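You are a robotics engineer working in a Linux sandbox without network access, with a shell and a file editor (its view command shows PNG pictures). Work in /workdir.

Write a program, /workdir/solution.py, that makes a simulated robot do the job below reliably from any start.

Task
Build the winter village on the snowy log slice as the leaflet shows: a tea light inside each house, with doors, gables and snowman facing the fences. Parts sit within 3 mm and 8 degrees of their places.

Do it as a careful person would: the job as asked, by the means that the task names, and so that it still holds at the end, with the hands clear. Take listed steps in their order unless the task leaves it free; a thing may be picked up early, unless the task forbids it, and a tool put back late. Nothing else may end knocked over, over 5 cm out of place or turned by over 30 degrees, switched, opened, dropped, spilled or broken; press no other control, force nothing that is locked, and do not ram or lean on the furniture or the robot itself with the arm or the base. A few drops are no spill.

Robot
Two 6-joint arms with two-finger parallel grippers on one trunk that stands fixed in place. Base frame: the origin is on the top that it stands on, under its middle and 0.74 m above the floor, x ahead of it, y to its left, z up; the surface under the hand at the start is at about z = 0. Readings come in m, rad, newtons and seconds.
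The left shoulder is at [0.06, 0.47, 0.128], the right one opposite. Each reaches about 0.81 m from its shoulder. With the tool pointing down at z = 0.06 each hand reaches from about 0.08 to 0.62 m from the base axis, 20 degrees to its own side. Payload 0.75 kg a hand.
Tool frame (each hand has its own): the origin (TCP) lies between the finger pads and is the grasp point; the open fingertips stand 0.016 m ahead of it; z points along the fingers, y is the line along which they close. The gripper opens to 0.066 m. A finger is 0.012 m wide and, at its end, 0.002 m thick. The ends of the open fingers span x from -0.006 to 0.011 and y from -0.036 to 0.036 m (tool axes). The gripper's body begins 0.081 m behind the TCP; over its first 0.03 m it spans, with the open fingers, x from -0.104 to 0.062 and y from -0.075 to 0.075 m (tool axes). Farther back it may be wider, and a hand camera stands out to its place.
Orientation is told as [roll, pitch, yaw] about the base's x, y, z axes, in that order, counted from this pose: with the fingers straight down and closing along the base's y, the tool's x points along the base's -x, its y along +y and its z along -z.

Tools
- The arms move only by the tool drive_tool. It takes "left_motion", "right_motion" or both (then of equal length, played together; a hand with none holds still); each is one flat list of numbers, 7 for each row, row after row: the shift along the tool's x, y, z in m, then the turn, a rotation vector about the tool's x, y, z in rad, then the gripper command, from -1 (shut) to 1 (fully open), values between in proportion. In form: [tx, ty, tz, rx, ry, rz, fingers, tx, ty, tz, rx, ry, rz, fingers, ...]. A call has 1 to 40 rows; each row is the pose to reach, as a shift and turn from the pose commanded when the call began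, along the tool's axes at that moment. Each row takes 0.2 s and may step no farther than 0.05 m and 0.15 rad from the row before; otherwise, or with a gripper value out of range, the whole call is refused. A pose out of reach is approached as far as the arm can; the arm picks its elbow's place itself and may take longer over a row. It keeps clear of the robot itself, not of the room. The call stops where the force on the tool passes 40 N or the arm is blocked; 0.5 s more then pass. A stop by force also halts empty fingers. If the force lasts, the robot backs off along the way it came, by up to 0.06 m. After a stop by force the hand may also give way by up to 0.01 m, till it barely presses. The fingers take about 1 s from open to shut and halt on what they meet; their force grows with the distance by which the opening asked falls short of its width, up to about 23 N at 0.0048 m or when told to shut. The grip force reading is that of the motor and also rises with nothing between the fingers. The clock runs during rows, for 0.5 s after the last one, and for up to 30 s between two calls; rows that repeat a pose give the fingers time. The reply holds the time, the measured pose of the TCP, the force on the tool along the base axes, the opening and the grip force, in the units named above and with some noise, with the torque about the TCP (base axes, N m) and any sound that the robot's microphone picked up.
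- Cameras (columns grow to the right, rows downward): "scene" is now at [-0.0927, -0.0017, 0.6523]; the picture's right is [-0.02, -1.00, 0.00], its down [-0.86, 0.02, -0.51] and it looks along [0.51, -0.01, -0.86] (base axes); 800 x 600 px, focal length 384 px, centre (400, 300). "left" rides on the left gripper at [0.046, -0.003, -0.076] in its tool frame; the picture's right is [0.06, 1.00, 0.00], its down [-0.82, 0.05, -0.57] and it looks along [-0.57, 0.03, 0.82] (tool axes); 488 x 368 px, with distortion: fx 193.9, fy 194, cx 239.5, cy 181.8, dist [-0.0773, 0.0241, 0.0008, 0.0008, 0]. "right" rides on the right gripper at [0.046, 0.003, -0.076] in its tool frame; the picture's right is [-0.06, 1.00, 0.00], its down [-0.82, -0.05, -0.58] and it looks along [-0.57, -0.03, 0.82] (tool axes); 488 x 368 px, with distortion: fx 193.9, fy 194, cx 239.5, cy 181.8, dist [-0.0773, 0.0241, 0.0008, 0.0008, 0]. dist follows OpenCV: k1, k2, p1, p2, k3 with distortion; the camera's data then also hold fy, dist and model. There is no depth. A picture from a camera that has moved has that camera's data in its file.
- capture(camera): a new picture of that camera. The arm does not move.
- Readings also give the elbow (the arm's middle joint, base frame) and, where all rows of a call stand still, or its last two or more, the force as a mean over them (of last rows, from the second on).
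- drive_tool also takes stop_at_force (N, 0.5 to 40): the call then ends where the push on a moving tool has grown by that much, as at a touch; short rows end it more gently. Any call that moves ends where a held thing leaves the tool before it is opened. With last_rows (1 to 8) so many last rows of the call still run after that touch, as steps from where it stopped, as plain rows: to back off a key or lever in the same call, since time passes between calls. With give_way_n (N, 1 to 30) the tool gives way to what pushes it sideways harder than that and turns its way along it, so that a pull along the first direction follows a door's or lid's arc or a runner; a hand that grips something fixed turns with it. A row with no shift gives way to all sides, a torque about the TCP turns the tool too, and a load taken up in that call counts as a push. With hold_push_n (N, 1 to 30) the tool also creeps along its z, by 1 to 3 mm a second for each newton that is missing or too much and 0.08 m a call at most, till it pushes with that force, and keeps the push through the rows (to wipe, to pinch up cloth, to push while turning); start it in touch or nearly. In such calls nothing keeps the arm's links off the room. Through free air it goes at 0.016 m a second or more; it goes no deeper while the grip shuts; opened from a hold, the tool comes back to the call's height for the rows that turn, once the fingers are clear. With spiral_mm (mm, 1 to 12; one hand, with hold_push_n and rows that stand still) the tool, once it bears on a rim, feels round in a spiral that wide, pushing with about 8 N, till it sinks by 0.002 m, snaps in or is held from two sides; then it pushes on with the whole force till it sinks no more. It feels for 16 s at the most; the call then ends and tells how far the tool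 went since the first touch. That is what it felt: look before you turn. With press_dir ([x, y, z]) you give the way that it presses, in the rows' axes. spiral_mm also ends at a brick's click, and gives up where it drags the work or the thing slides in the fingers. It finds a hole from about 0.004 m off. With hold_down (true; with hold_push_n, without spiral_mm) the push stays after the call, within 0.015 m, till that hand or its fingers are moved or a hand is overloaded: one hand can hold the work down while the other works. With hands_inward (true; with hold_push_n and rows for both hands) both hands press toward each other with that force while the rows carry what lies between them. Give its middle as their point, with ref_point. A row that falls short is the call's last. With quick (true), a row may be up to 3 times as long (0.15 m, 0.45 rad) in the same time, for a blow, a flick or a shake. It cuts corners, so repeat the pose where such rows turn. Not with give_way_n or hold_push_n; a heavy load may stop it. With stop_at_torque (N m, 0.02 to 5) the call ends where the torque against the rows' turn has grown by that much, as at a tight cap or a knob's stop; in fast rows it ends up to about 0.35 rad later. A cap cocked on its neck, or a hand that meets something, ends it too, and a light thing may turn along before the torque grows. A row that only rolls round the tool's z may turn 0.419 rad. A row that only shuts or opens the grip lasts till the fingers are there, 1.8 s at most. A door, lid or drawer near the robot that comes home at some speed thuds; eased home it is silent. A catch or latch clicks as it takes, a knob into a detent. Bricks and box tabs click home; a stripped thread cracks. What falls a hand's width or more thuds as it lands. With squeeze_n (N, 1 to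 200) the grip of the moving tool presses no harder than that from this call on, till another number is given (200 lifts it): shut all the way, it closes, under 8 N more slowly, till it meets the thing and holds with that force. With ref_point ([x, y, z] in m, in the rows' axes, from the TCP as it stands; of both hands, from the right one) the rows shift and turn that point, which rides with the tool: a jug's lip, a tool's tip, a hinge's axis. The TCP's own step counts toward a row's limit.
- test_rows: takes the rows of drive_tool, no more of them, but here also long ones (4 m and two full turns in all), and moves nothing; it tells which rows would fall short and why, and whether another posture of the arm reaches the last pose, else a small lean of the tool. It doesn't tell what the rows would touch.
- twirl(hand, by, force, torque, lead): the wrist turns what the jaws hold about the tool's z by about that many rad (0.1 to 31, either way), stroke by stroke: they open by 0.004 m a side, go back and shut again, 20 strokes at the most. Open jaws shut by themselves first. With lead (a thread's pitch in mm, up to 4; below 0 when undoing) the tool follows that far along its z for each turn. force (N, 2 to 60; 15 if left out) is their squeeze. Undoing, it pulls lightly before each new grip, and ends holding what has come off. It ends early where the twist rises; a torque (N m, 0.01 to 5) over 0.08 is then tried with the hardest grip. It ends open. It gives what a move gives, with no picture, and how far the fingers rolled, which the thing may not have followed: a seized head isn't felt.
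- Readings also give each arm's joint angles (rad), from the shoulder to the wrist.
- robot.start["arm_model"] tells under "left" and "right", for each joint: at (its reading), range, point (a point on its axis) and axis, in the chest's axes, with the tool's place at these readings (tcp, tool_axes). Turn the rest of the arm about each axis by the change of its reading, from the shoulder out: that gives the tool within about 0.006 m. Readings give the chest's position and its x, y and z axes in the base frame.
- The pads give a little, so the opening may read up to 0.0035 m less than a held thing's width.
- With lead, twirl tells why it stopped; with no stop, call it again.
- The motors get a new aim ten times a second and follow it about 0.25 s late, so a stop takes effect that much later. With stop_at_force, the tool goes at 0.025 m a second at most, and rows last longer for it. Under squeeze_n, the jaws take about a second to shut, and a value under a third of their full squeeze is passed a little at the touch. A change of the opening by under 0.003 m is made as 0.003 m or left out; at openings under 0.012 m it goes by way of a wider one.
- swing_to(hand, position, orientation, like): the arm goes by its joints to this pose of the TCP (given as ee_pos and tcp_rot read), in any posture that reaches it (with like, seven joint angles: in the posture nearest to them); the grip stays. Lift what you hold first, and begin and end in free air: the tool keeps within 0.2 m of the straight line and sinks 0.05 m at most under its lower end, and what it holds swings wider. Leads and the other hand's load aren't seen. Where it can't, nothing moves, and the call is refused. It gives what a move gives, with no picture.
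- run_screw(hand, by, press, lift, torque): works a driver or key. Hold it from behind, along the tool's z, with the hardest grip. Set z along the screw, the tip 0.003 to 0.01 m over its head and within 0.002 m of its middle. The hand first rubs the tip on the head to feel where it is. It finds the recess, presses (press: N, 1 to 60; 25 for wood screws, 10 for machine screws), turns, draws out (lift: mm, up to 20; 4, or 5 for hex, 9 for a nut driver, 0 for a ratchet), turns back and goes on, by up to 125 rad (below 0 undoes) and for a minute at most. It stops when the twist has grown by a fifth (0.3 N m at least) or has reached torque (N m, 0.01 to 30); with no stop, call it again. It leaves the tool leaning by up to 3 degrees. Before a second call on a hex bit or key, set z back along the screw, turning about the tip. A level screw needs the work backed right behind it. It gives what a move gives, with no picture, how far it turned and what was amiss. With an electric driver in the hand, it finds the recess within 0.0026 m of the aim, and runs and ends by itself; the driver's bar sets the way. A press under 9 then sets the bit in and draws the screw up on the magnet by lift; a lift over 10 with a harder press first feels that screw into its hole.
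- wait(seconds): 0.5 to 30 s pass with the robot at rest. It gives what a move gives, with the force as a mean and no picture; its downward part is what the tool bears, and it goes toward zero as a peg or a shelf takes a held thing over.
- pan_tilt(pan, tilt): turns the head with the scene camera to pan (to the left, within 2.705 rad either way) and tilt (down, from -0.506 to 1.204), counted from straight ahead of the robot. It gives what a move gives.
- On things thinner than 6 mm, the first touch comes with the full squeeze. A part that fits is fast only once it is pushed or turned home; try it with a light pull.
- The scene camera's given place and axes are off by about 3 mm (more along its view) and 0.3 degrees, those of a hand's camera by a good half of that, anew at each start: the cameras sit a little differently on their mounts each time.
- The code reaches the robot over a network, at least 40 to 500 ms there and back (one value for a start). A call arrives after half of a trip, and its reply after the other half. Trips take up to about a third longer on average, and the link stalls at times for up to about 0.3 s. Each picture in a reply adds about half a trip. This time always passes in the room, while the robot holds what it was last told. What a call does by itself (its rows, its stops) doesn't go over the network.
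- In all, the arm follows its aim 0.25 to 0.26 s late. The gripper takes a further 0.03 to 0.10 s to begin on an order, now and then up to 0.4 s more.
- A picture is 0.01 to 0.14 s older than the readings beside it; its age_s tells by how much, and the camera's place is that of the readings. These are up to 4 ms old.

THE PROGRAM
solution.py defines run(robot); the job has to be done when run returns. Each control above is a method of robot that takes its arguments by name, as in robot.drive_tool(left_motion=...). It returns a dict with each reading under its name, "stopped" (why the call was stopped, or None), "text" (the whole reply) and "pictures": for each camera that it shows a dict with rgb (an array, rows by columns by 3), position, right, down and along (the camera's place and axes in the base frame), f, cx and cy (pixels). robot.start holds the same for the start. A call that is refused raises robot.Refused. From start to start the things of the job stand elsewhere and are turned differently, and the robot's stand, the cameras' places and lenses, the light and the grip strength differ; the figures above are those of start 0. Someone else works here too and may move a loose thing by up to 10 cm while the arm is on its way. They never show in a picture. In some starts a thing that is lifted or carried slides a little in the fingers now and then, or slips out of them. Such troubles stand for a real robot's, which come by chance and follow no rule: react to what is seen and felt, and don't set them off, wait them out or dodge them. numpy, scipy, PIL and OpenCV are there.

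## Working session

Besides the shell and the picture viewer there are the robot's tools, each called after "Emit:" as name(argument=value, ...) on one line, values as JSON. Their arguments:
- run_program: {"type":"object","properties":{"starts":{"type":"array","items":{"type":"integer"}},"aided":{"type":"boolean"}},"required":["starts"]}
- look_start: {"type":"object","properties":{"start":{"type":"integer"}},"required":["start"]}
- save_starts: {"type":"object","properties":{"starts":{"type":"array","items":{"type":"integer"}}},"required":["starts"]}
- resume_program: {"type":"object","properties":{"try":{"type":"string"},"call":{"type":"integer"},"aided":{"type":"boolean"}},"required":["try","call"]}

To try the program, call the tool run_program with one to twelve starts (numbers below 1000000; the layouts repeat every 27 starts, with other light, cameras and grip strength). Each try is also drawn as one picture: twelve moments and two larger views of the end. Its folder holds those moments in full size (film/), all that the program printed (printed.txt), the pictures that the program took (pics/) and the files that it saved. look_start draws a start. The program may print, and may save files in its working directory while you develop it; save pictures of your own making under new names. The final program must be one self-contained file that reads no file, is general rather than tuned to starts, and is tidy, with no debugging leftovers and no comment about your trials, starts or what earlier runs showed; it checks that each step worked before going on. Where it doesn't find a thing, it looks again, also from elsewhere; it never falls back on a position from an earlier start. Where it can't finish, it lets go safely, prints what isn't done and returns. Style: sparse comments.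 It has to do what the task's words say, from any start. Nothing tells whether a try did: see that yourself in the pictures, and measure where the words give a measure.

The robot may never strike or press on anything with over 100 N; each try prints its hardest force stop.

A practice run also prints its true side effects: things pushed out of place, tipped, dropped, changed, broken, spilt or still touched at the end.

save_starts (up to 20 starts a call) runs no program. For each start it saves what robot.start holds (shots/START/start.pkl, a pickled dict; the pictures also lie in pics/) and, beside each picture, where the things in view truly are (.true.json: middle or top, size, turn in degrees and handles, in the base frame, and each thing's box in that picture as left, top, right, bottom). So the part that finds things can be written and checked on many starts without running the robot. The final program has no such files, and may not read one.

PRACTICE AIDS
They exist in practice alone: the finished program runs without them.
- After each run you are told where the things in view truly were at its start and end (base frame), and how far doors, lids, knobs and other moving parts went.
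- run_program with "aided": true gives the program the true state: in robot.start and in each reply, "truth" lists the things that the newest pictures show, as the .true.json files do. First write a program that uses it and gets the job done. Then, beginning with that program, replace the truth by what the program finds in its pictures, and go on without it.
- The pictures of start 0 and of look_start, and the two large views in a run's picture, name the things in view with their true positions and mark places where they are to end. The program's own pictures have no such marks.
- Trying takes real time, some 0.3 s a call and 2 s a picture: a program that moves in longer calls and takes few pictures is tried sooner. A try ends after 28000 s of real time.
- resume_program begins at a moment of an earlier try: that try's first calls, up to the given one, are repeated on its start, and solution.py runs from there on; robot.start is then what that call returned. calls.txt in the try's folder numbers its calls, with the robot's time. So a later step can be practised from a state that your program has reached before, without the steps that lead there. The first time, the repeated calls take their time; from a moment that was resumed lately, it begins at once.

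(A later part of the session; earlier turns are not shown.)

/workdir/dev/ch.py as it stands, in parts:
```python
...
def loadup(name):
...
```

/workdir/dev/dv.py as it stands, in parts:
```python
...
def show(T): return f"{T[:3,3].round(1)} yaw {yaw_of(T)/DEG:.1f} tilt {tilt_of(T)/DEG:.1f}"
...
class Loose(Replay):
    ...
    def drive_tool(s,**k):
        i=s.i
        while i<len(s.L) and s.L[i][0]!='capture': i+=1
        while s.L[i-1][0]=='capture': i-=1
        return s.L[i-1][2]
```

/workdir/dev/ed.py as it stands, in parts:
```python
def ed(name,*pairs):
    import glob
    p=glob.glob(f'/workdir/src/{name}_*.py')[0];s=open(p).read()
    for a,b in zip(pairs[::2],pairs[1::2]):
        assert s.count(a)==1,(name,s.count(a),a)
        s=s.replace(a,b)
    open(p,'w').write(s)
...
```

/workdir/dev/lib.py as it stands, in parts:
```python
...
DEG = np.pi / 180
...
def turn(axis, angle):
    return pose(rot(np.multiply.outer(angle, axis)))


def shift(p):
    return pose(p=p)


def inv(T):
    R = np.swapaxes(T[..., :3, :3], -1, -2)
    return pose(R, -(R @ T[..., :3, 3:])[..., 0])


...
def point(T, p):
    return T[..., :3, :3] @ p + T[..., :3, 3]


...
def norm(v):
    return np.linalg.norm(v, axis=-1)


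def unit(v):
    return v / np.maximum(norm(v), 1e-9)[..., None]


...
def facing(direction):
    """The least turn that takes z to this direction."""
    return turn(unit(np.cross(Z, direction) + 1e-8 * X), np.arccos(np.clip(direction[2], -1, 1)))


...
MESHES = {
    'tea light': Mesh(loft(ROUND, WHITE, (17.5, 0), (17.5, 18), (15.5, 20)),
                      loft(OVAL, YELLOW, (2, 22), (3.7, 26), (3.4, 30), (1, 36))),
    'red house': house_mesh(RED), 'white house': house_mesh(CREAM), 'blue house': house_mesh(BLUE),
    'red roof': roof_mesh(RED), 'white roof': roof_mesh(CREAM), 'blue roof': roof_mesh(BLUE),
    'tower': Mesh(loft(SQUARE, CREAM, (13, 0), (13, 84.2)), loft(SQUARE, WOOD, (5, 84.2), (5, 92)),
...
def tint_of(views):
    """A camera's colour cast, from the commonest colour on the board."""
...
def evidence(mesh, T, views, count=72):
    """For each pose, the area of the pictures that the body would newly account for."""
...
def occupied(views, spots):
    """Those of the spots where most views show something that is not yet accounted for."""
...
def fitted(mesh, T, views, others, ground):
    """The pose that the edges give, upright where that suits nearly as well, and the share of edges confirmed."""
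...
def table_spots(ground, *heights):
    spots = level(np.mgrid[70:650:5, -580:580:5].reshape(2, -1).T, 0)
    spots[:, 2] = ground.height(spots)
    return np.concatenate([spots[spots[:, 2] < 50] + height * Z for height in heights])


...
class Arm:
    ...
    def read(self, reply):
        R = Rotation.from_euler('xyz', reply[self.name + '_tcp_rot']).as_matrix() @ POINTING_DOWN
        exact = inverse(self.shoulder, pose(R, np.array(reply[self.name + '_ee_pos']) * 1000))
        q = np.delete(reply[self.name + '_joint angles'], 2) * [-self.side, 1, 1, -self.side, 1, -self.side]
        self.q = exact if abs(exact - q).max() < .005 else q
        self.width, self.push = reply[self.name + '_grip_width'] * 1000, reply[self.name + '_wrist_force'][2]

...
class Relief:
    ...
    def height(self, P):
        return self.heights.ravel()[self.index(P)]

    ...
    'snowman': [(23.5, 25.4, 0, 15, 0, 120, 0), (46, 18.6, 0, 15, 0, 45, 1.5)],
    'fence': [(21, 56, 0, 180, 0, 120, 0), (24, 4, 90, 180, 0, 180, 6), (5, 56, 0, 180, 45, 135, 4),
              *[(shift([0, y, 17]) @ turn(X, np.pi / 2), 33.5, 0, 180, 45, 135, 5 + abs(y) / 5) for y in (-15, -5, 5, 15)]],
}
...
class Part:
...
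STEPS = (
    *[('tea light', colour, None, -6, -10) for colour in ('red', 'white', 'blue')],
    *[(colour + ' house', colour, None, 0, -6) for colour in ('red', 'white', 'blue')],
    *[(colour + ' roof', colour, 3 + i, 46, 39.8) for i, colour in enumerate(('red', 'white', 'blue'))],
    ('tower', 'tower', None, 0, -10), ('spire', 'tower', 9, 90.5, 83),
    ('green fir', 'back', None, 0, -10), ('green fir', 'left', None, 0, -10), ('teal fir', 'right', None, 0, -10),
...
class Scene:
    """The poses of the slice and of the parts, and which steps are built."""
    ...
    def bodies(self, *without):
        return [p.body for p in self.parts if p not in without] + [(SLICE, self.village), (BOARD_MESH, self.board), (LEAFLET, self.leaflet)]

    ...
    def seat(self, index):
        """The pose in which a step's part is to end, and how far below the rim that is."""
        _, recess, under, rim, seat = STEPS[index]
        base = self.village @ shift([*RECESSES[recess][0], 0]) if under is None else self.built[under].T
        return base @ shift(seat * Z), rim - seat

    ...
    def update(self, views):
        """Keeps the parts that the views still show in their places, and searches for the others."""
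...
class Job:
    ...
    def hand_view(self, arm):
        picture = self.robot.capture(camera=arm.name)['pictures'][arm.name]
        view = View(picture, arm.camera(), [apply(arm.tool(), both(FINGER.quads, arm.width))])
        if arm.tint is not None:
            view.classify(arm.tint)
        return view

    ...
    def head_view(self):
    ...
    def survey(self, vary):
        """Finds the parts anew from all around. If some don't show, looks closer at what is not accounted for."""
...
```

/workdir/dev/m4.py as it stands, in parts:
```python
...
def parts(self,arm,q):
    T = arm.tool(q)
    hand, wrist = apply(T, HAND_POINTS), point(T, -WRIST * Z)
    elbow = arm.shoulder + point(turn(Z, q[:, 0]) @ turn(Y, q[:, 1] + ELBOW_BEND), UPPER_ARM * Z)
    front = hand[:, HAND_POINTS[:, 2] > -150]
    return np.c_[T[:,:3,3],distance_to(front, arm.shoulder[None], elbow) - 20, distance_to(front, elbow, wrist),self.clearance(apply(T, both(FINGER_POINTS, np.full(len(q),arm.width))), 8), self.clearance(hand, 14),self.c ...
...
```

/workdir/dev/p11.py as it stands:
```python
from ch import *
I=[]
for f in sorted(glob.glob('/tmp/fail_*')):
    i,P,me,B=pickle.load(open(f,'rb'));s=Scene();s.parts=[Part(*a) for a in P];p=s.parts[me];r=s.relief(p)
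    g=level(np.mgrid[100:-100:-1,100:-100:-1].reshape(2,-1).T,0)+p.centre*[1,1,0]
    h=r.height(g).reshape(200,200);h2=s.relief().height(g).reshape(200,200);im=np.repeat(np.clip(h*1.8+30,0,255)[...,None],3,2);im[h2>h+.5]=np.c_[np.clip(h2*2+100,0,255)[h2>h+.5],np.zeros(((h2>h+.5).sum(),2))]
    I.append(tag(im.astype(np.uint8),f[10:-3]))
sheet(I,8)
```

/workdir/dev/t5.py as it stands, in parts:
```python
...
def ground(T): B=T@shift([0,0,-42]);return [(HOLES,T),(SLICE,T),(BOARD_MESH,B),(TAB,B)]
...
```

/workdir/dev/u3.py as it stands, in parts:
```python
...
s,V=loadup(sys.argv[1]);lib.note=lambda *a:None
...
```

```bash
cd /workdir && cat > /tmp/e.py <<'EOF'
from ed import *
ed('f', """ (5, 56, 0, 180, 45, 135, 4),
""","\n")
EOF
dev/py /tmp/e.py; python build.py;  rm -f /tmp/fail_*; ON=1 dev/two p10.py 20 16 17 > /tmp/o1.txt; grep -o FAIL /tmp/o1.txt | wc -l; cat dev/cache3.py dev/u1.py dev/u2.py dev/u3.py dev/ch.py
```

```text
2005 lines
2
# replays a run and stores the views and the scene before every update
import sys,os,pickle,importlib.util,numpy as np
from dv import Replay,Done
run=sys.argv[1];os.makedirs('/tmp/rp',exist_ok=True);os.chdir('/tmp/rp');os.makedirs('/workdir/cache/up',exist_ok=True)
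sp=importlib.util.spec_from_file_location('prog',f'/workdir/runs/{run}/prog.py');P=importlib.util.module_from_spec(sp);sp.loader.exec_module(P)
R=Replay(run);P.note=lambda *a:None;P.print=lambda *a:None
up,cl=P.Scene.update,P.View.classify
def classify(v,t): v.tint_=t;cl(v,t)
def update(s,V):
    if R.i>60:
        d=dict(views=[dict(rgb=v.rgb,f=v.f,cx=v.mid[0],cy=v.mid[1],T=v.T,free=v.free,tint=v.tint_) for v in V],village=s.village,leaflet=s.leaflet,parts=[(p.kind,p.T,p.in_hand) for p in s.parts],built={i:s.parts.index(p) for i,p in s.built.items()})
        pickle.dump(d,open(f'/workdir/cache/up/{run.replace("_start",".")}.{R.i}.pkl','wb'));print(R.i,len(V),end='; ')
    up(s,V)
P.Scene.update,P.View.classify=update,classify
try: P._main(R)
except Done as e: print(e)
from ch import *
import sys
s,V=loadup(sys.argv[1]);n=lib.note
lib.note=lambda *a:print(a[0],a[1],a[2][:3,3].round(),round(tilt_of(a[2])/DEG)) if a[0]=='found' else print(round(a[2]),end=' ') if a[0]=='score' else None
t=time.time();s.update(V);print(time.time()-t,s.missing())
if len(sys.argv)>2:
  c=np.array(eval(sys.argv[2]),float);r=float(sys.argv[3]);I=[]
  for i,v in enumerate(V):
    if v.shows(c[None])[0]: I.append(tag(draw(v,[p.body for p in s.parts]+s.slice(),c=c,r=r,n=300,gain=1.),str(i)))
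  sheet(I[:15],5)
from ch import *
import sys
lib.note=lambda *a:None;lib.find=lambda *a:[]
s,V=loadup(sys.argv[1]);s.update(V);I=[]
for i in (1,2,3,9,10,11):
    v=V[i];im=v.rgb.copy();k=v.known.reshape(im.shape[:2])<128;im[k&(v.free>0)]=im[k&(v.free>0)]//2+[0,120,0];I.append(im[::-1,::-1])
sheet(I,3)
from ch import *
import sys
s,V=loadup(sys.argv[1]);lib.note=lambda *a:None
f0=lib.fitted
def f(mesh,T,views,others,ground):
    T2,share=f0(mesh,T,views,others,ground)
    vs=[v for v in views if v.shows(point(T2,mesh.centre)[None])[0]]
    print(point(T,mesh.centre).round(),round(tilt_of(T)/DEG),evidence(mesh,T[None],views).round(),'->',point(T2,mesh.centre).round(),round(tilt_of(T2)/DEG),round(share,2),round(np.divide(*agreement([(mesh,T2)],vs,others)),2),evidence(mesh,T2[None],views).round())
    return T2,share
lib.fitted=f
s.update(V);print(s.missing(),s.heaps())
from dv import *
def events(run): return pickle.load(open(f'/workdir/cache/{run}.pkl','rb'))
def allev(pat='*'):
    out=[]
    for f in sorted(glob.glob(f'/workdir/cache/{pat}.pkl')):
        for e in pickle.load(open(f,'rb')):
            e['run']=f.split('/')[-1][:-4];e['id']=e['run'].replace('_start','.')+':'+str(e['n']);e['kind']=e['parts'][e['me']][0] if e['me'] is not None else '';out.append(e)
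    return out
def mkview(e):
    v=View(e['pic'],e['cam'],[apply(e['tool'],both(FINGER.quads,e['width']))]);v.classify(e['tint']);return v
_S=Scene()
def mkscene(e):
    import copy
    s=copy.copy(_S);s.village=e['village'];s.parts=[Part(k,T) for k,T in e['parts']];s.built={i:s.parts[j] for i,j in e['built'].items()}
    return s,(s.parts[e['me']] if e['me'] is not None else None)
def sheet(I,n=6,name='ov'):
    I=list(I);n=min(n,len(I));I+=[I[0]*0]*(-len(I)%n)
    cv2.imwrite(f'/workdir/pics/{name}.jpg',np.vstack([np.hstack(I[i:i+n]) for i in range(0,len(I),n)])[...,::-1])
def tag(im,t): cv2.putText(im,t,(3,14),0,.45,(255,255,0),1);return im
def loadsv(run):
    d=pickle.load(open(f'/workdir/cache/sv/{run}.pkl','rb'));V=[]
    for p in d['views']:
        v=View(p,p['T']);v.free=p['free'];v.classify(p['tint']);V.append(v)
    s=Scene();s.village,s.leaflet=d['village'],d['leaflet'];s.ground=Relief.of_room(s.board,s.village,s.leaflet)
    return s,V,d
def loadup(name):
    d=pickle.load(open(f'/workdir/cache/up/{name}.pkl','rb'));V=[]
    for p in d['views']:
        v=View(p,p['T']);v.free=p['free'];v.classify(p['tint']);V.append(v)
    s=Scene();s.village,s.leaflet=d['village'],d['leaflet'];s.ground=Relief.of_room(s.board,s.village,s.leaflet)
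    for k,T,h in d['parts']: s.parts.append(Part(k,T));s.parts[-1].in_hand=h;s.parts[-1].oriented=True
    s.built={i:s.parts[j] for i,j in d['built'].items()}
    return s,V
```

```bash
cd /workdir && rm -f /tmp/fail_*; ON=1 dev/two p10.py 6 2 5 8 9 10 12 13 14 15 | sed 's/FAIL\[[^]]*\]/FAIL/g' | sort; dev/py p11.py; (for r in 026_start146 026_start117; do timeout 500 dev/py cache3.py $r & done; wait)
```

```text
blue house 180 sF11 sF8 sF8 sF9 sF8 suF7 6s
blue house 180 sF9 sF8 suF5 sF8 sF7 sF8 5s
blue house 90 F10 F7 F11 F6 F10 F8 2s
blue house 90 uF6 F11 sF7 sF11 F9 F8 3s
blue roof 132.7 tF5 tF3 tF3 tF3 stF3 tF3 5s
blue roof 132.7 tF6 stF3 stF3 tF3 stF3 tF6 6s
blue roof 90 F17 F17 F15 F25 tF3 FAIL 3s
blue roof 90 tF7 F14 tF3 F18 F18 F15 4s
green fir 106 sF7 F6 sF7 sF7 uF4 sF7 13s
green fir 106 sF7 sF7 F8 F9 F10 sF7 12s
green fir 68 F4 F8 F7 F6 F25 F6 4s
green fir 68 sF7 F4 F5 F6 F7 F4 5s
lamp 88 F22 FAIL sF11 sF10 sF10 F33 12s
lamp 88 sF10 sF10 F8 F10 sF10 F10 11s
snowman 82 suF4 uF4 uF4 suF4 uF4 suF4 15s
snowman 82 uF4 suF4 uF4 uF4 suF4 uF4 14s
snowman 97 FAIL FAIL suF4 suF4 uF4 suF4 14s
snowman 97 suF4 suF4 suF4 suF4 uF4 suF4 18s
spire 107 sF9 sF9 sF9 sF9 FAIL sF9 5s
spire 107 sF9 sF9 sF9 sF9 sF9 sF9 6s
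spire 90 F9 F9 F7 sF9 sF9 F7 3s
spire 90 ssF9 F7 FAIL F10 sF10 FAIL 4s
tea light 132.5 tF3 tF3 tF4 tF3 tF4 tF4 14s
tea light 132.5 tF4 tF3 tF3 tF4 tF3 tF3 14s
tea light 90 F6 F7 F7 F10 F9 F7 4s
tea light 90 tF4 F7 F7 F9 F7 uF3 9s
teal fir 110 F15 sF8 sF10 sF7 sF8 F7 15s
teal fir 110 F8 uF4 sF7 sF8 F20 sF7 13s
teal fir 77 F7 F14 F12 F8 sF7 F5 8s
teal fir 77 sF8 F9 sF7 F10 F13 F12 11s
tower 90 F6 sF7 FAIL sF7 F6 sF7 5s
tower 90 uF4 uF3 F11 sF7 F11 sF7 6s
127 18; 361 17; 439 17; 484 15; diverged at 543: drive_tool vs capture
194 18; 312 17; 326 23; 354 12; 360 15; diverged at 573: capture vs drive_tool
```

View /workdir/pics/ov.jpg

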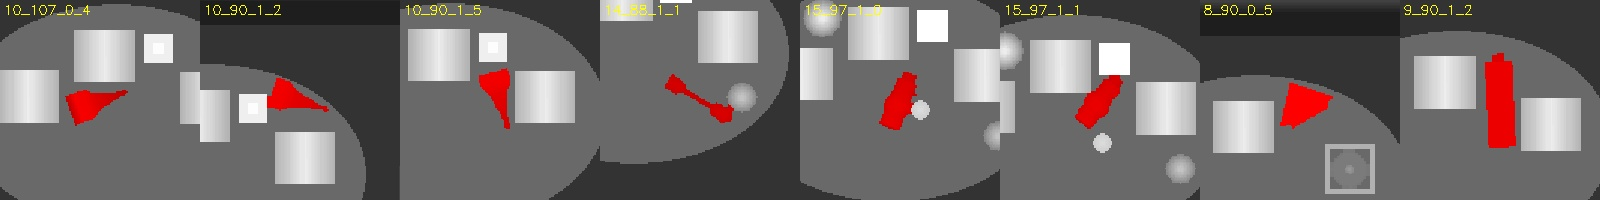

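```bash
cd /workdir && ls cache/up | grep 026; source dev/r.sh; cat dev/r.sh; r 026_start146 770 1030 "settle\|lower\|keep" | cut -c1-170 | head -50; cat dev/rec.py; cat dev/x8.py
```

```text
026.117.194.pkl
026.117.312.pkl
026.117.326.pkl
026.117.354.pkl
026.117.360.pkl
026.146.127.pkl
026.146.361.pkl
026.146.439.pkl
026.146.484.pkl
r () 
{ 
    awk -v a=$2 -v b=$3 '{n=substr($1,2)+0} /^\[/{on=(n>=a&&n<=b)} on' runs/$1/log.txt | grep -vE "${4:-keep|^$}" | cut -c1-150
}
[770] hold blue roof [0.4 -0.3 0.1 0.2 0.4 -0.5] 0.56 [0.4 -0.3 0.0 0.4 0.4 -0.3] 0.56 new
[771] settle [0.3 -2.1 -1.3 -0.2 -0.1 -0.2] [-3.6 0.0 0.0 0.0 -6.8 0.0] [0.6 16.5 5.5 -2.9 -7.1 -5.7]
[772] lower 2 2.00 -0.75 5.50 True [396.0 -488.9]
[778] look blue roof [-0.1 -0.7 0.7 -0.0 -0.0 -0.2] 0.92 0.92 71.58
[778] PLAN 8 blue roof 3.16 True right 66.00 65.00 <397.7 -476.6 26.2 yaw 80.1 tilt 0.0> <346.7 -90.7 101.2 yaw 90.1 tilt 0.3>
[780] look blue roof [0.5 1.7 0.6 0.0 -0.0 -0.0] 0.81 0.81 121.03
[781] settle [1.2 0.3 1.0 0.1 -0.1 -0.1] [0.0 -6.8 0.0 0.0 0.0 0.0] [2.0 15.5 2.9 4.6 -3.2 3.0]
[782] look blue roof [-0.1 0.2 0.4 0.1 -0.0 -0.1] 0.78 0.78 144.86
[783] settle [0.2 0.3 -2.3 0.2 0.2 0.1] [0.0 6.7 0.0 0.0 -4.4 0.0] [0.9 17.7 3.6 5.4 -2.9 0.0]
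[784] settle [0.4 0.3 -0.8 0.2 0.2 0.1] [0.0 0.0 0.0 0.0 0.0 0.0] [0.9 17.7 1.1 2.9 -4.0 0.2]
[785] grip blue roof [-0.3 -0.3 -0.5 -0.2 -0.1 -0.1] 50.20 51.00
[787] hold blue roof [-0.1 0.3 -0.0 0.1 -1.4 0.2] 0.87 [-0.0 0.3 -0.0 0.1 -1.5 0.2] 0.87 new
[787] PLAN 8 blue roof 1.55 True right 51.20 65.20 <395.6 -473.9 47.6 yaw 79.7 tilt 0.4> <347.0 -90.8 100.6 yaw 90.2 tilt 1.4>
[789] hold blue roof [0.1 -0.0 0.4 -0.1 -1.9 0.0] 0.68 [-0.1 -0.0 0.7 -0.4 -2.6 0.3] 0.70 same
[789] village [328.8 0.2 42.1 -0.1 0.1 -0.1] 0.75
[790] settle [2.3 0.4 1.7 0.2 -0.2 0.2] [-3.5 -3.6 0.0 0.0 -5.9 -6.9] [0.6 18.4 1.3 2.6 -1.7 0.0]
[791] settle [1.6 0.5 2.3 0.0 -0.3 -0.1] [0.0 -4.8 0.0 -4.3 -3.8 0.0] [-2.8 -20.8 -1.5 -0.2 -5.1 -2.2]
[792] settle [1.1 0.2 2.4 -0.1 -0.2 -0.2] [0.0 -4.8 0.0 -3.6 0.0 4.5] [-1.4 -21.1 -2.3 -5.6 -4.9 1.0]
[793] settle [-0.6 0.8 1.1 -0.1 0.3 0.1] [0.0 -2.1 0.0 4.2 0.0 0.0] [-1.4 -20.3 -2.0 -0.4 -2.8 1.8]
[794] hold blue roof [-0.2 -0.1 0.1 -0.1 -2.6 0.1] 0.74 [-0.1 -0.1 0.2 -0.7 -3.1 0.1] 0.74 same
[794] village [328.6 0.0 42.2 0.1 0.1 -0.1] 0.71
[794] settle [-0.7 0.4 0.0 -0.2 -0.1 0.1] [0.0 0.0 0.0 3.3 0.0 0.0] [-1.4 -20.3 -2.0 -0.4 -2.8 1.8]
[795] settle [-0.4 0.0 0.0 -0.4 -0.1 0.2] [0.0 0.0 0.0 0.0 0.0 0.0] [-1.3 -18.5 -2.4 3.7 -1.8 0.4]
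[796] lower 2 3.37 1.91 0.60 False [346.3 -93.6]
[797] lower 1 6.25 4.12 1.80 False [346.1 -93.8]
[798] lower 2 9.12 4.41 4.00 True [347.3 -92.9]
[799] lower 11 9.12 4.63 3.10 False [347.4 -91.8]
[800] lower 2 11.99 6.52 10.30 True [347.3 -92.1]
[802] hold blue roof [0.1 0.2 0.1 -0.2 -2.1 0.2] 0.68 [0.4 0.1 -1.4 0.0 -4.6 0.0] 0.74 same
[802] village [328.3 0.3 42.0 0.1 0.2 -0.1] 0.70
[802] PECK blue roof 0 [-0.4 0.0 0.0 -0.4 -0.1 0.2] [346.6 -93.1] 6.20 [0.7 1.1 0.1 -0.1 0.2 0.0]
[806] village [328.8 0.2 42.2 -0.0 0.2 -0.1] 0.75
[806] SEATED blue roof [0.6 0.4 1.6 1.7 -0.7 -0.1] 0.71 [0.6 0.7 0.3 0.7 -0.1 0.1] 0.68
[806] PLAN 13 teal fir 3.92 True right 50.00 42.00 <286.3 -296.3 49.8 yaw 130.3 tilt 29.9> <284.2 -107.0 70.0 yaw -15.1 tilt 29.8>
[808] look teal fir [-0.0 0.4 -0.1 0.0 -0.0 0.3] 0.51 0.51 32.51
[809] settle [0.8 -3.5 2.0 -0.2 0.4 0.1] [-14.7 0.0 0.0 0.0 9.4 -10.9] [0.6 13.6 1.3 0.4 -0.7 -2.7]
[810] settle [0.0 0.1 2.2 -0.5 0.2 0.1] [0.0 -3.5 0.0 0.0 0.0 0.0] [-2.2 11.9 0.4 0.4 5.9 -1.2]
[811] look teal fir [0.2 0.6 -0.2 0.0 -0.0 0.1] 0.74 0.74 43.71
[812] settle [1.9 -0.3 -2.7 -0.2 -0.0 0.1] [0.0 7.1 0.0 0.0 -12.2 0.0] [1.8 16.1 1.4 0.5 -4.5 -3.4]
[813] settle [1.6 -0.2 1.0 -0.0 -0.2 0.1] [-8.4 0.0 0.0 9.8 0.0 -14.1] [1.5 11.9 1.8 0.6 -8.1 0.9]
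[814] settle [-0.4 -0.6 0.4 -0.7 0.1 0.4] [0.0 0.0 0.0 -3.3 0.0 0.0] [-3.4 13.3 0.7 2.1 0.4 -4.2]
[815] grip teal fir [-0.4 -0.2 -0.1 -0.4 0.6 -0.1] 27.80 28
[817] hold teal fir [-0.2 0.0 -0.2 -0.4 -0.5 0.5] 0.70 [0.2 0.1 -0.8 -0.5 -2.0 0.3] 0.71 new
[817] PLAN 13 teal fir 2.18 True right 28.80 42.80 <286.0 -296.9 71.7 yaw 130.2 tilt 30.5> <283.9 -106.9 69.5 yaw -14.7 tilt 29.9>
[819] hold teal fir [-0.2 0.0 -0.1 -0.6 -0.6 0.6] 0.65 [0.3 0.1 -0.9 -1.1 -2.6 -0.2] 0.68 same
[819] village [328.7 0.8 43.9 -0.1 0.1 -0.2] 0.68
[820] settle [-0.3 1.9 -0.5 0.0 0.4 -0.0] [0.0 0.0 0.0 3.0 -8.4 -12.9] [1.5 19.1 1.3 -0.4 -0.9 0.0]
[821] settle [-0.2 -0.2 -0.3 -0.2 0.3 -0.7] [0.0 0.0 0.0 0.0 0.0 -6.9] [1.4 17.4 0.8 4.3 -3.7 -5.8]
[822] hold teal fir [-0.4 0.0 -0.4 -0.2 -0.1 0.2] 0.57 [0.4 0.2 -1.7 -0.5 -2.2 -0.1] 0.60 same
[822] village [328.4 0.6 43.4 -0.1 -0.0 -0.1] 0.68

import sys as _sys, pickle as _pickle, time as _time, traceback as _tb, shutil as _sh
_LOG=[]
def _draw(v,bodies,others=(),c=None,r=None,n=240,gain=1.25,dots=True):
    """zoomed overlay about body 0"""
    m,T=bodies[0];P=apply(inv(v.T),point(T,m.centre)[None] if c is None else np.array([c],float))[0]
    uv=v.pixels(P);r=(r or m.radius*1.15)*v.f/max(P[2],20);k=n/2/r
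    s=-1 if v.f<300 else 1
    A=np.array([[s*k,0,n/2-s*k*uv[0]],[0,s*k,n/2-s*k*uv[1]]])
    im=np.clip(cv2.warpAffine(v.rgb*(.6+.4*v.free[...,None]),A,(n,n),flags=cv2.INTER_CUBIC)*gain,0,255).astype(np.uint8)
    if dots:
        C=Contour(v,list(bodies),list(others),2)
        if len(C.P):
            w=C.errors(np.eye(4),.8)[3]
            for u,a in zip(C.uv@A[:,:2].T+A[:,2],w): cv2.circle(im,tuple((u*8).astype(int)),7,(0,255,0) if a>.5 else (255,0,255),-1,cv2.LINE_AA,3)
    return im
def note(*a):
    a=list(a)
    for i,x in enumerate(a):
        if isinstance(x,View):
            import os;os.makedirs('ov',exist_ok=True);im=_draw(x,a[i+1],a[i+2],n=260,r=a[i+1][0][0].radius*1.35);cv2.putText(im,f'{len(_LOG)} {a[0]}',(3,14),0,.5,(255,255,0),1)
            cv2.imwrite(f'ov/{len(_LOG):04d}_{a[0]}.jpg',im[...,::-1]);a=a[:i];break
    def f(x):
        if isinstance(x,np.ndarray) and x.shape==(4,4): return f"<{x[0,3]:.1f} {x[1,3]:.1f} {x[2,3]:.1f} yaw {yaw_of(x)/DEG:.1f} tilt {tilt_of(x)/DEG:.1f}>"
        if isinstance(x,np.ndarray): return '['+' '.join(f'{v:.1f}' for v in x.ravel())+']'
        return f'{x:.2f}' if isinstance(x,(float,np.floating)) else x
    print(f'[{len(_LOG)}]',*map(f,a))
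class _Rec:
    def __init__(s,r):
        s._r=r;s.Refused=r.Refused;s.start=r.start;s.f=open('rec.pkl','wb');s.put('start',{},r.start,0)
    def put(s,n,k,r,dt):
        _pickle.dump((n,k,r,dt),s.f);s.f.flush();_LOG.append(dt)
    def __getattr__(s,n):
        def call(**k):
            t=_time.time()
            try: r=getattr(s._r,n)(**k)
            except s._r.Refused as e: s.put(n,k,str(e),0);raise
            s.put(n,k,r,_time.time()-t);return r
        return call
_main=globals().get('run');_LIMIT=4800
def _watch(t0):
    import os,faulthandler
    n,cpu=-1,0
    while True:
        __import__('threading').Event().wait(5)
        if len(_LOG)!=n: n,cpu=len(_LOG),_time.process_time()
        if _time.process_time()-cpu>240 or _time.time()-t0>_LIMIT:
            print('Error WATCHDOG');faulthandler.dump_traceback(_sys.stdout);os._exit(1)
def run(robot):
    out=_sys.stdout;_sys.stdout=open('log.txt','w',buffering=1);np.set_printoptions(precision=2,suppress=True,linewidth=200);t=_time.time()
    import threading;threading.Thread(target=_watch,args=(t,),daemon=True).start()
    try: _sh.copy('/workdir/solution.py','prog.py')
    except Exception: pass
    try: _main(_Rec(robot))
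    except Exception: _tb.print_exc(file=_sys.stdout)
    print('END calls',len(_LOG),'wall',round(_time.time()-t),'in calls',round(sum(_LOG)));_sys.stdout=out
    print(''.join(open('log.txt').readlines()[-2:]))

PATIENCE=4
_LIMIT=7000
_travel,_DROPS=Job.travel,[]
_rg=np.random.default_rng(int(_time.time()*1e3)%2**31+__import__('os').getpid())
_DROPS+=[int(_rg.choice([6,7,8])),int(_rg.choice([16,17]))]+list(_rg.choice([0,1,2,3,4,5,9,9,10,10,11,12,13,14,14,15],2,replace=False))
def _drop(self,arm,q,relief=None):
    if arm.held and arm.held.step in _DROPS and _sys._getframe(1).f_code.co_name=='insert':
        _DROPS.remove(arm.held.step);way=[arm.q]+route(arm,q,self.scene.relief())
        fine=np.concatenate([np.linspace(a,b,20) for a,b in zip(way,way[1:])]);s=np.r_[0,np.cumsum(norm(np.diff(arm.tool(fine)[:,:3,3],axis=0)))]
        n=np.searchsorted(s,s[-1]*_rg.uniform(.2,.75));arm.follow(way[1:1+n//20]+[fine[n]]);note('DROP',arm.held.kind,arm.tool());arm.grip(OPEN);arm.grip(0)
        raise Setback('still held')
    _travel(self,arm,q,relief)
Job.travel=_drop
_unbuilt=Job.unbuilt
def _skip(self):
    bad={STEPS[i][1] for i in range(18) if self.troubles[i]>=PATIENCE and i not in self.scene.built and not any(a.held for a in self.arms)}
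    return [i for i in _unbuilt(self) if STEPS[i][1] not in bad]
Job.unbuilt=_skip
```

```bash
cd /workdir && source dev/r.sh; r 026_start146 826 1040 "settle|lower|keep|SEATED|village|^$" | head -30; grep -n "DROP" runs/026_start146/log.txt; grep "lamp" runs/026_start146/log.txt | head -20 | cut -c1-120
```

```text
[835] hold teal fir [-0.7 0.2 -0.8 0.2 -0.1 -0.3] 0.51 [-0.3 0.3 -2.0 0.2 -0.3 -0.1] 0.52 new
[835] PECK teal fir 0 [0.5 0.1 -0.1 -0.2 -0.4 1.3] [286.4 -107.5] 10 [-2.0 0.9 -1.0 -1.4 0.7 -0.8]
Setback: the lamp is not to be seen
[839] 
[877] clutter 248
[903] clutter 192
Setback: the lamp is not to be seen
[903] 
[939] clutter 252
[959] clutter 227
Setback: the lamp is not to be seen
[959] 
[995] clutter 200
[1014] score lamp 734.56
[1014] found lamp <320.2 -204.6 26.9 yaw -85.6 tilt 87.9>
[1014] clutter 193
[1014] PLAN 14 lamp 8.34 True right 38.00 30.00 <305.7 -274.4 34.9 yaw -101.2 tilt 42.9> <314.3 -34.7 103.8 yaw 104.9 tilt 45.0>
[1017] look lamp [-0.2 0.8 -0.1 -1.1 0.5 0.5] 0.60 0.60 94.57
[1019] look lamp [0.2 0.5 -0.1 -0.4 0.2 -0.2] 0.64 0.64 108.01
[1022] grip lamp [0.3 0.4 0.1 -0.1 -0.2 -0.2] 15.70 16
[1024] hold lamp [-0.1 0.3 -0.1 0.0 0.3 -0.3] 0.60 [0.7 0.4 -1.6 0.1 -0.7 -0.4] 0.59 new
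[1024] PLAN 14 lamp 3.40 True right 16.70 30.70 <302.3 -273.8 58.1 yaw -100.9 tilt 41.2> <314.5 -34.5 104.0 yaw 104.6 tilt 45.0>
[1026] hold lamp [-0.0 0.3 -0.2 -0.1 0.3 -0.3] 0.75 [0.4 0.3 -1.3 -0.1 -0.3 -0.3] 0.77 new
[1029] hold lamp [-0.3 0.1 0.0 -0.2 -0.2 -0.3] 0.72 [-0.7 0.1 1.0 -0.9 0.1 -0.9] 0.72 same
[1036] hold lamp [0.1 0.2 0.1 -0.2 -0.2 -0.4] 0.69 [-0.4 0.6 1.0 0.5 -0.2 -0.6] 0.73 same
[1036] PECK lamp 0 [-0.1 -0.5 0.1 0.1 -0.1 -0.3] [312.0 -29.7] 10 [0.7 -1.1 0.3 -0.7 0.7 0.2]
[1040] PLAN 15 snowman 13.61 False right 47.40 39.40 <92.6 -192.6 20.2 yaw -159.9 tilt 39.8> <401.1 -487.4 31.3 yaw 95.0 tilt 60.0>
343:[321] DROP blue roof <370.4 -197.3 175.6 yaw 97.3 tilt 179.1>
408:[399] DROP tower <439.9 74.2 230.4 yaw -92.8 tilt 150.9>
612:[629] DROP teal fir <286.5 -295.1 170.7 yaw 121.7 tilt 149.9>
1098:[1140] DROP fence <262.9 -197.2 207.2 yaw -9.8 tilt 171.1>
[38] score lamp 297.20
[38] found lamp <320.1 -205.6 12.0 yaw 13.3 tilt 0.0>
[127] keep lamp 0.47 244.30
[361] keep lamp 0.48 238.22
[439] keep lamp 0.51 229.88
[484] keep lamp 0.50 212.03
[669] keep lamp 0.09 230.57
Setback: the lamp is not to be seen
Setback: the lamp is not to be seen
Setback: the lamp is not to be seen
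[1014] score lamp 734.56
[1014] found lamp <320.2 -204.6 26.9 yaw -85.6 tilt 87.9>
[1014] PLAN 14 lamp 8.34 True right 38.00 30.00 <305.7 -274.4 34.9 yaw -101.2 tilt 42.9> <314.3 -34.7 103.8 yaw 104.9 ti
[1017] look lamp [-0.2 0.8 -0.1 -1.1 0.5 0.5] 0.60 0.60 94.57
[1019] look lamp [0.2 0.5 -0.1 -0.4 0.2 -0.2] 0.64 0.64 108.01
[1022] grip lamp [0.3 0.4 0.1 -0.1 -0.2 -0.2] 15.70 16
[1024] hold lamp [-0.1 0.3 -0.1 0.0 0.3 -0.3] 0.60 [0.7 0.4 -1.6 0.1 -0.7 -0.4] 0.59 new
[1024] PLAN 14 lamp 3.40 True right 16.70 30.70 <302.3 -273.8 58.1 yaw -100.9 tilt 41.2> <314.5 -34.5 104.0 yaw 104.6 ti
[1026] hold lamp [-0.0 0.3 -0.2 -0.1 0.3 -0.3] 0.75 [0.4 0.3 -1.3 -0.1 -0.3 -0.3] 0.77 new
[1029] hold lamp [-0.3 0.1 0.0 -0.2 -0.2 -0.3] 0.72 [-0.7 0.1 1.0 -0.9 0.1 -0.9] 0.72 same
```

```bash
cd /workdir && cat dev/dv.py | head -60
```

```text
import pickle,json,glob,time
import lib
from lib import *
from viz import save,grid,lab,camT,start,truth,lastrun
np.set_printoptions(precision=2,suppress=True,linewidth=170)
def mm(T): T=T.copy();T[:3,3]*=1000;return T
def draw(v,bodies,others=(),c=None,r=None,n=240,gain=1.25,dots=True):
    """zoomed overlay about body 0"""
    m,T=bodies[0];P=apply(inv(v.T),point(T,m.centre)[None] if c is None else np.array([c],float))[0]
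    uv=v.pixels(P);r=(r or m.radius*1.15)*v.f/max(P[2],20);k=n/2/r
    s=-1 if v.f<300 else 1
    A=np.array([[s*k,0,n/2-s*k*uv[0]],[0,s*k,n/2-s*k*uv[1]]])
    im=np.clip(cv2.warpAffine(v.rgb*(.6+.4*v.free[...,None]),A,(n,n),flags=cv2.INTER_CUBIC)*gain,0,255).astype(np.uint8)
    if dots:
        C=Contour(v,list(bodies),list(others),2)
        if len(C.P):
            w=C.errors(np.eye(4),.8)[3]
            for u,a in zip(C.uv@A[:,:2].T+A[:,2],w): cv2.circle(im,tuple((u*8).astype(int)),7,(0,255,0) if a>.5 else (255,0,255),-1,cv2.LINE_AA,3)
    return im
def show(T): return f"{T[:3,3].round(1)} yaw {yaw_of(T)/DEG:.1f} tilt {tilt_of(T)/DEG:.1f}"
NAME={'battery tea light':'tea light','red cottage':'red house','blue cottage':'blue house','white chapel':'white house','red gabled roof':'red roof','blue gabled roof':'blue roof','white gabled roof':'white roof','clock tower':'tower','tower spire':'spire','green village fir':'green fir','teal village fir':'teal fir','picket fence':'fence','snowman':'snowman','street lamp':'lamp'}
def tpose(t):
    n=NAME[t['name']];m=MESHES[n]
    return n,shift(np.array(t['centre'])*1e3)@turn(Z,(t['yaw']+90)*DEG)@shift([0,0,-m.centre[2]])
def record(run):
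    L=[]
    with open(f'/workdir/runs/{run}/rec.pkl','rb') as f:
        while True:
            try: L.append(pickle.load(f))
            except Exception: return L
class Done(BaseException): pass
class Replay:
    class Refused(Exception): pass
    def __init__(s,run): s.L=record(run);s.start=s.L[0][2];s.i=1
    def __getattr__(s,n):
        def call(**k):
            if s.i>=len(s.L): raise Done('end')
            m,kk,r,dt=s.L[s.i]
            if m!=n: raise Done(f'diverged at {s.i}: {n} vs {m}')
            s.i+=1
            if isinstance(r,str): raise s.Refused(r)
            return r
        return call
class Loose(Replay):
    def capture(s,camera):
        while s.i<len(s.L) and s.L[s.i][0]!='capture': s.i+=1
        if s.i>=len(s.L): raise Done('end')
        s.i+=1;return s.L[s.i-1][2]
    def drive_tool(s,**k):
        i=s.i
        while i<len(s.L) and s.L[i][0]!='capture': i+=1
        while s.L[i-1][0]=='capture': i-=1
        return s.L[i-1][2]
```

```bash
cd /workdir && cat > dev/cache4.py <<'EOF'
# stores the views of calls lo..hi of a run, with steps < nb counted as built: RUN nb lo:hi lo:hi ...
from ch import *
import sys
run,nb=sys.argv[1],int(sys.argv[2]);lib.note=lambda *a:None
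R=Loose(run);j=Job(R);f0=lib.find;lib.find=lambda *a:[];Scene.heaps=lambda s:[]
Arm.follow=lambda a,*x,**k:a.read(R.drive_tool())
j.survey(0);s=j.scene
for span in sys.argv[3:]:
    lo,hi=map(int,span.split(':'));V=[]
    for i in range(lo,hi):
        n,k,r,_=R.L[i]
        if n=='drive_tool' and not isinstance(r,str):
            for a in j.arms: a.read(r)
        if n=='capture':
            R.i=i
            if k['camera']=='scene': v=j.head_view();t=tint_of([v])
            else: a=j.arms[k['camera']=='right'];v=j.hand_view(a);t=a.tint
            V.append(dict(rgb=v.rgb,f=v.f,cx=v.mid[0],cy=v.mid[1],T=v.T,free=v.free,tint=t))
    s.parts=[];s.built={}
    for i in range(nb): s.parts.append(Part(STEPS[i][0],s.seat(i)[0]));s.built[i]=s.parts[-1]
    pickle.dump(dict(views=V,village=s.village,leaflet=s.leaflet,parts=[(p.kind,p.T,None) for p in s.parts],built={i:i for i in range(nb)}),open(f'/workdir/cache/up/{run.replace("_start",".")}.{hi}.pkl','wb'));print(hi,len(V))
EOF
dev/py cache4.py 026_start146 14 839:877 839:903 903:959; dev/py u3.py 026.146.903 | tail -50
```

```text
877 17
903 29
959 25
[398. -22.  41.] 88 [77.] -> [400. -23.  45.] 88 -0.55 0.27 [-30.]
[400.  32.  59.] 50 [55.] -> [402.  31.  60.] 50 -0.75 0.12 [30.]
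[377.  74.  45.] 87 [48.] -> [380.  75.  43.] 83 -0.79 0.09 [-75.]
[ 313. -131.   48.] 77 [4657.] -> [ 313. -133.   42.] 84 0.09 0.16 [4433.]
[ 320. -135.   46.] 103 [4335.] -> [ 319. -136.   42.] 101 0.09 0.12 [4504.]
[ 313. -137.   43.] 100 [3243.] -> [ 313. -138.   39.] 101 0.09 0.17 [3140.]
[  97. -189.   14.] 98 [2958.] -> [  98. -190.   13.] 101 0.54 0.54 [2822.]
[367. -28.  43.] 98 [5144.] -> [369. -27.  43.] 96 -0.1 0.14 [4933.]
[ 326. -134.   43.] 97 [5132.] -> [ 329. -136.   42.] 85 0.06 0.13 [4384.]
[355. -12.  45.] 92 [4966.] -> [357. -11.  41.] 94 -0.05 0.08 [4836.]
[ 312. -127.   45.] 88 [4884.] -> [ 311. -129.   44.] 85 0.01 0.13 [4642.]
[370. -24.  45.] 88 [4440.] -> [375. -25.  39.] 89 -0.2 0.19 [4330.]
[ 321. -138.   44.] 99 [3862.] -> [ 320. -138.   40.] 106 0.05 0.15 [3969.]
[376. -21.  51.] 52 [3729.] -> [377. -23.  46.] 59 -0.32 0.13 [3881.]
[345. -24.  44.] 105 [3592.] -> [350. -24.  40.] 94 -0.02 0.1 [3692.]
[ 210. -256.   35.] 18 [4853.] -> [ 211. -256.   29.] 0 0.51 0.43 [3631.]
[ 209. -255.   27.] 173 [4957.] -> [ 211. -256.   29.] 0 0.33 0.43 [3535.]
[ 210. -255.   32.] 1 [4384.] -> [ 211. -256.   29.] 0 0.51 0.43 [3638.]
[ 208. -345.   30.] 5 [3771.] -> [ 210. -345.   29.] 0 0.54 0.46 [2998.]
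[ 209. -345.   31.] 1 [3393.] -> [ 210. -345.   29.] 0 0.54 0.46 [2997.]
[ 207. -344.   27.] 176 [3656.] -> [ 210. -345.   29.] 0 0.48 0.46 [3026.]
[ 208. -345.   25.] 176 [3841.] -> [ 210. -345.   29.] 0 0.36 0.46 [3003.]
[ 207. -346.   32.] 0 [3392.] -> [ 210. -345.   29.] 0 0.54 0.46 [2983.]
[ 207. -347.   32.] 4 [3493.] -> [ 210. -345.   29.] 0 0.54 0.46 [2993.]
[ 317. -261.   58.] 160 [2207.] -> [ 318. -261.   57.] 156 0.15 0.15 [1935.]
[628. 587.  12.] 100 [894.] -> [627. 589.   8.] 99 0.06 0.08 [893.]
[629. 586.  14.] 105 [739.] -> [628. 580.  14.] 106 0.05 0.05 [704.]
[509. 588.  16.] 103 [671.] -> [509. 590.   9.] 91 0.12 0.12 [592.]
[635. 590.  28.] 144 [664.] -> [636. 591.  29.] 146 0.08 0.08 [600.]
[514. 602.  14.] 104 [588.] -> [515. 607.   1.] 99 -0.11 0.11 [409.]
[496. 580.  12.] 99 [412.] -> [496. 579.  13.] 105 0.07 0.07 [312.]
[476. 595.  12.] 101 [349.] -> [475. 595.   5.] 88 0.11 0.12 [181.]
[406.  27.  39.] 97 [84.] -> [406.  28.  40.] 99 -0.72 0.15 [64.]
[387. -18.  37.] 93 [77.] -> [386. -19.  36.] 91 -0.59 0.13 [-83.]
[376.  75.  47.] 89 [63.] -> [376.  76.  46.] 85 -0.8 0.12 [17.]
[408.  29.  60.] 54 [47.] -> [406.  33.  57.] 54 -0.63 0.11 [5.]
[400.   2.  58.] 56 [32.] -> [401.   1.  59.] 58 -0.63 0.19 [-22.]
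[392.  35.  42.] 105 [4.] -> [389.  32.  40.] 100 -0.69 0.22 [-120.]
[ 299. -273.   54.] 149 [2515.] -> [ 299. -273.   57.] 152 0.12 0.12 [1925.]
[603. 591.  24.] 133 [896.] -> [604. 588.  21.] 129 0.05 0.07 [847.]
[628. 581.  14.] 106 [797.] -> [628. 582.  12.] 103 0.07 0.07 [799.]
[513. 591.  14.] 108 [742.] -> [509. 593.   8.] 93 0.13 0.13 [636.]
[616. 592.  14.] 104 [571.] -> [617. 589.  11.] 100 0.06 0.07 [536.]
[514. 600.  12.] 101 [522.] -> [514. 603.   2.] 99 -0.1 0.1 [-15.]
[497. 580.  13.] 103 [421.] -> [499. 576.  14.] 106 0.07 0.07 [232.]
[486. 584.  23.] 117 [351.] -> [484. 584.  18.] 112 0.11 0.1 [439.]
[401. -19.  36.] 86 [71.] -> [400. -22.  38.] 89 -0.51 0.33 [-6.]
[377.  74.  50.] 80 [9.] -> [379.  74.  46.] 77 -0.82 0.09 [-32.]
[407.  26.  47.] 80 [9.] -> [406.  25.  47.] 80 -0.69 0.17 [-1.]
['lamp'] [array([330.,  40.,  48.]), array([ 305., -130.,   48.]), array([ 305., -270.,   26.]), array([360., -45.,  48.])]
```

```bash
cd /workdir && dev/py u1.py 026.146.903 "[312,-245,25]" 70
```

```text
849 781 739 found fence [ 211. -256.   12.] 0
found fence [ 210. -345.   12.] 0
found snowman [ 124. -181.   19.] 101
16.03721308708191 ['lamp']
```

View /workdir/pics/ov.jpg

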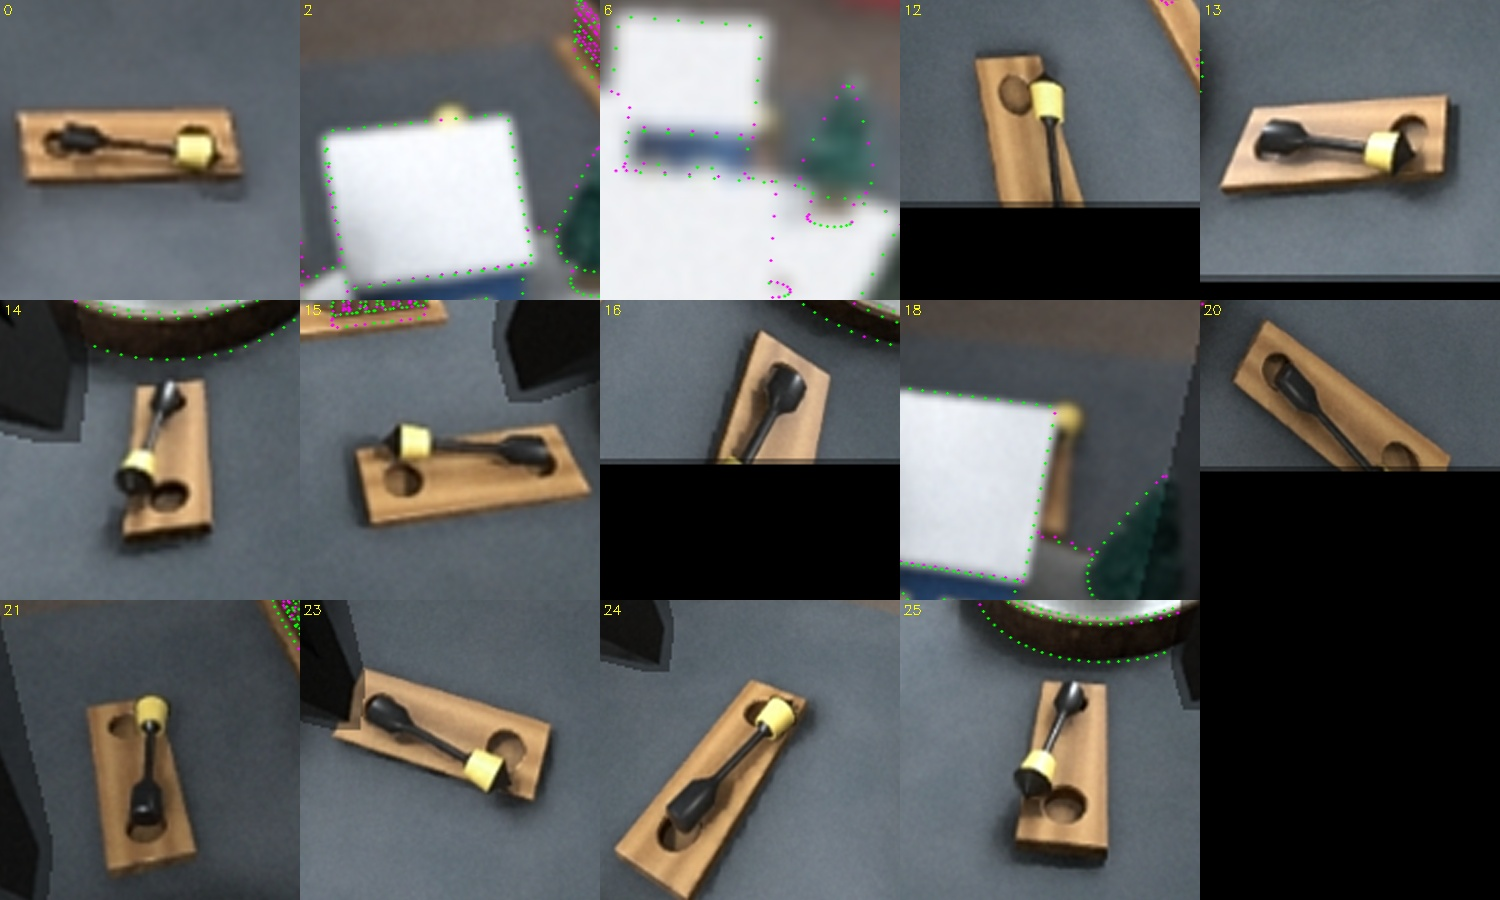

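```bash
cd /workdir && cat > dev/u4.py <<'EOF'
from ch import *
import sys
s,V=loadup('026.146.903');lib.note=lambda *a:None
s.update(V);m=MESHES['lamp']
T=shift([320.2,-204.6,26.9])@facing(unit(np.array([-14.5,-60,2])))
print(evidence(m,T[None],V));T,sh=fitted(m,T,V,s.bodies(),s.ground);print(show(T),sh,evidence(m,T[None],V),[evidence(m,T[None],V,d) for d in (18,24,36)])
h=shift(point(T,60*Z))
for ax in (Z,X): print([int(evidence(m,(h@turn(ax,a*DEG)@inv(h)@T)[None],V)[0]) for a in (-90,-40,-20,-10,-5,0,5,10,20,40,90)])
sp=occupied(V,table_spots(s.ground,8,22,55));sp=sp[s.ground.height(sp)<=20];print(len(sp),(norm(sp-point(T,m.centre))<45).sum(),(norm(sp-point(T,m.centre))<15).sum())
print(sp[norm(sp-point(T,m.centre))<45])
EOF
dev/py u4.py
```

```text
[3106.06]
[ 320.1 -204.3   27.9] yaw 1.3 tilt 88.6 0.49843343659300104 [3366.04] [array([3545.84]), array([3500.]), array([3471.52])]
[1752, 2240, 2680, 2757, 3079, 3366, 3176, 2589, 2314, 2108, 1951]
[630, 1914, 2645, 3172, 3361, 3366, 3344, 3176, 2940, 1973, 1231]
203 28 1
[[ 300. -275.   20.]
 [ 305. -270.   28.]
 [ 305. -265.   28.]
 [ 305. -260.   28.]
 [ 305. -255.   28.]
 [ 310. -270.   28.]
 [ 310. -265.   28.]
 [ 310. -260.   28.]
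 [ 310. -255.   28.]
 [ 315. -270.   28.]
 [ 315. -265.   28.]
 [ 315. -260.   28.]
 [ 315. -220.   28.]
 [ 315. -215.   28.]
 [ 315. -210.   28.]
 [ 315. -205.   28.]
 [ 320. -220.   28.]
 [ 320. -215.   28.]
 [ 320. -205.   28.]
 [ 300. -265.   34.]
 [ 300. -260.   34.]
 [ 305. -265.   42.]
 [ 305. -260.   42.]
 [ 305. -255.   42.]
 [ 310. -265.   42.]
 [ 310. -260.   42.]
 [ 310. -255.   42.]
 [ 315. -265.   42.]]
```

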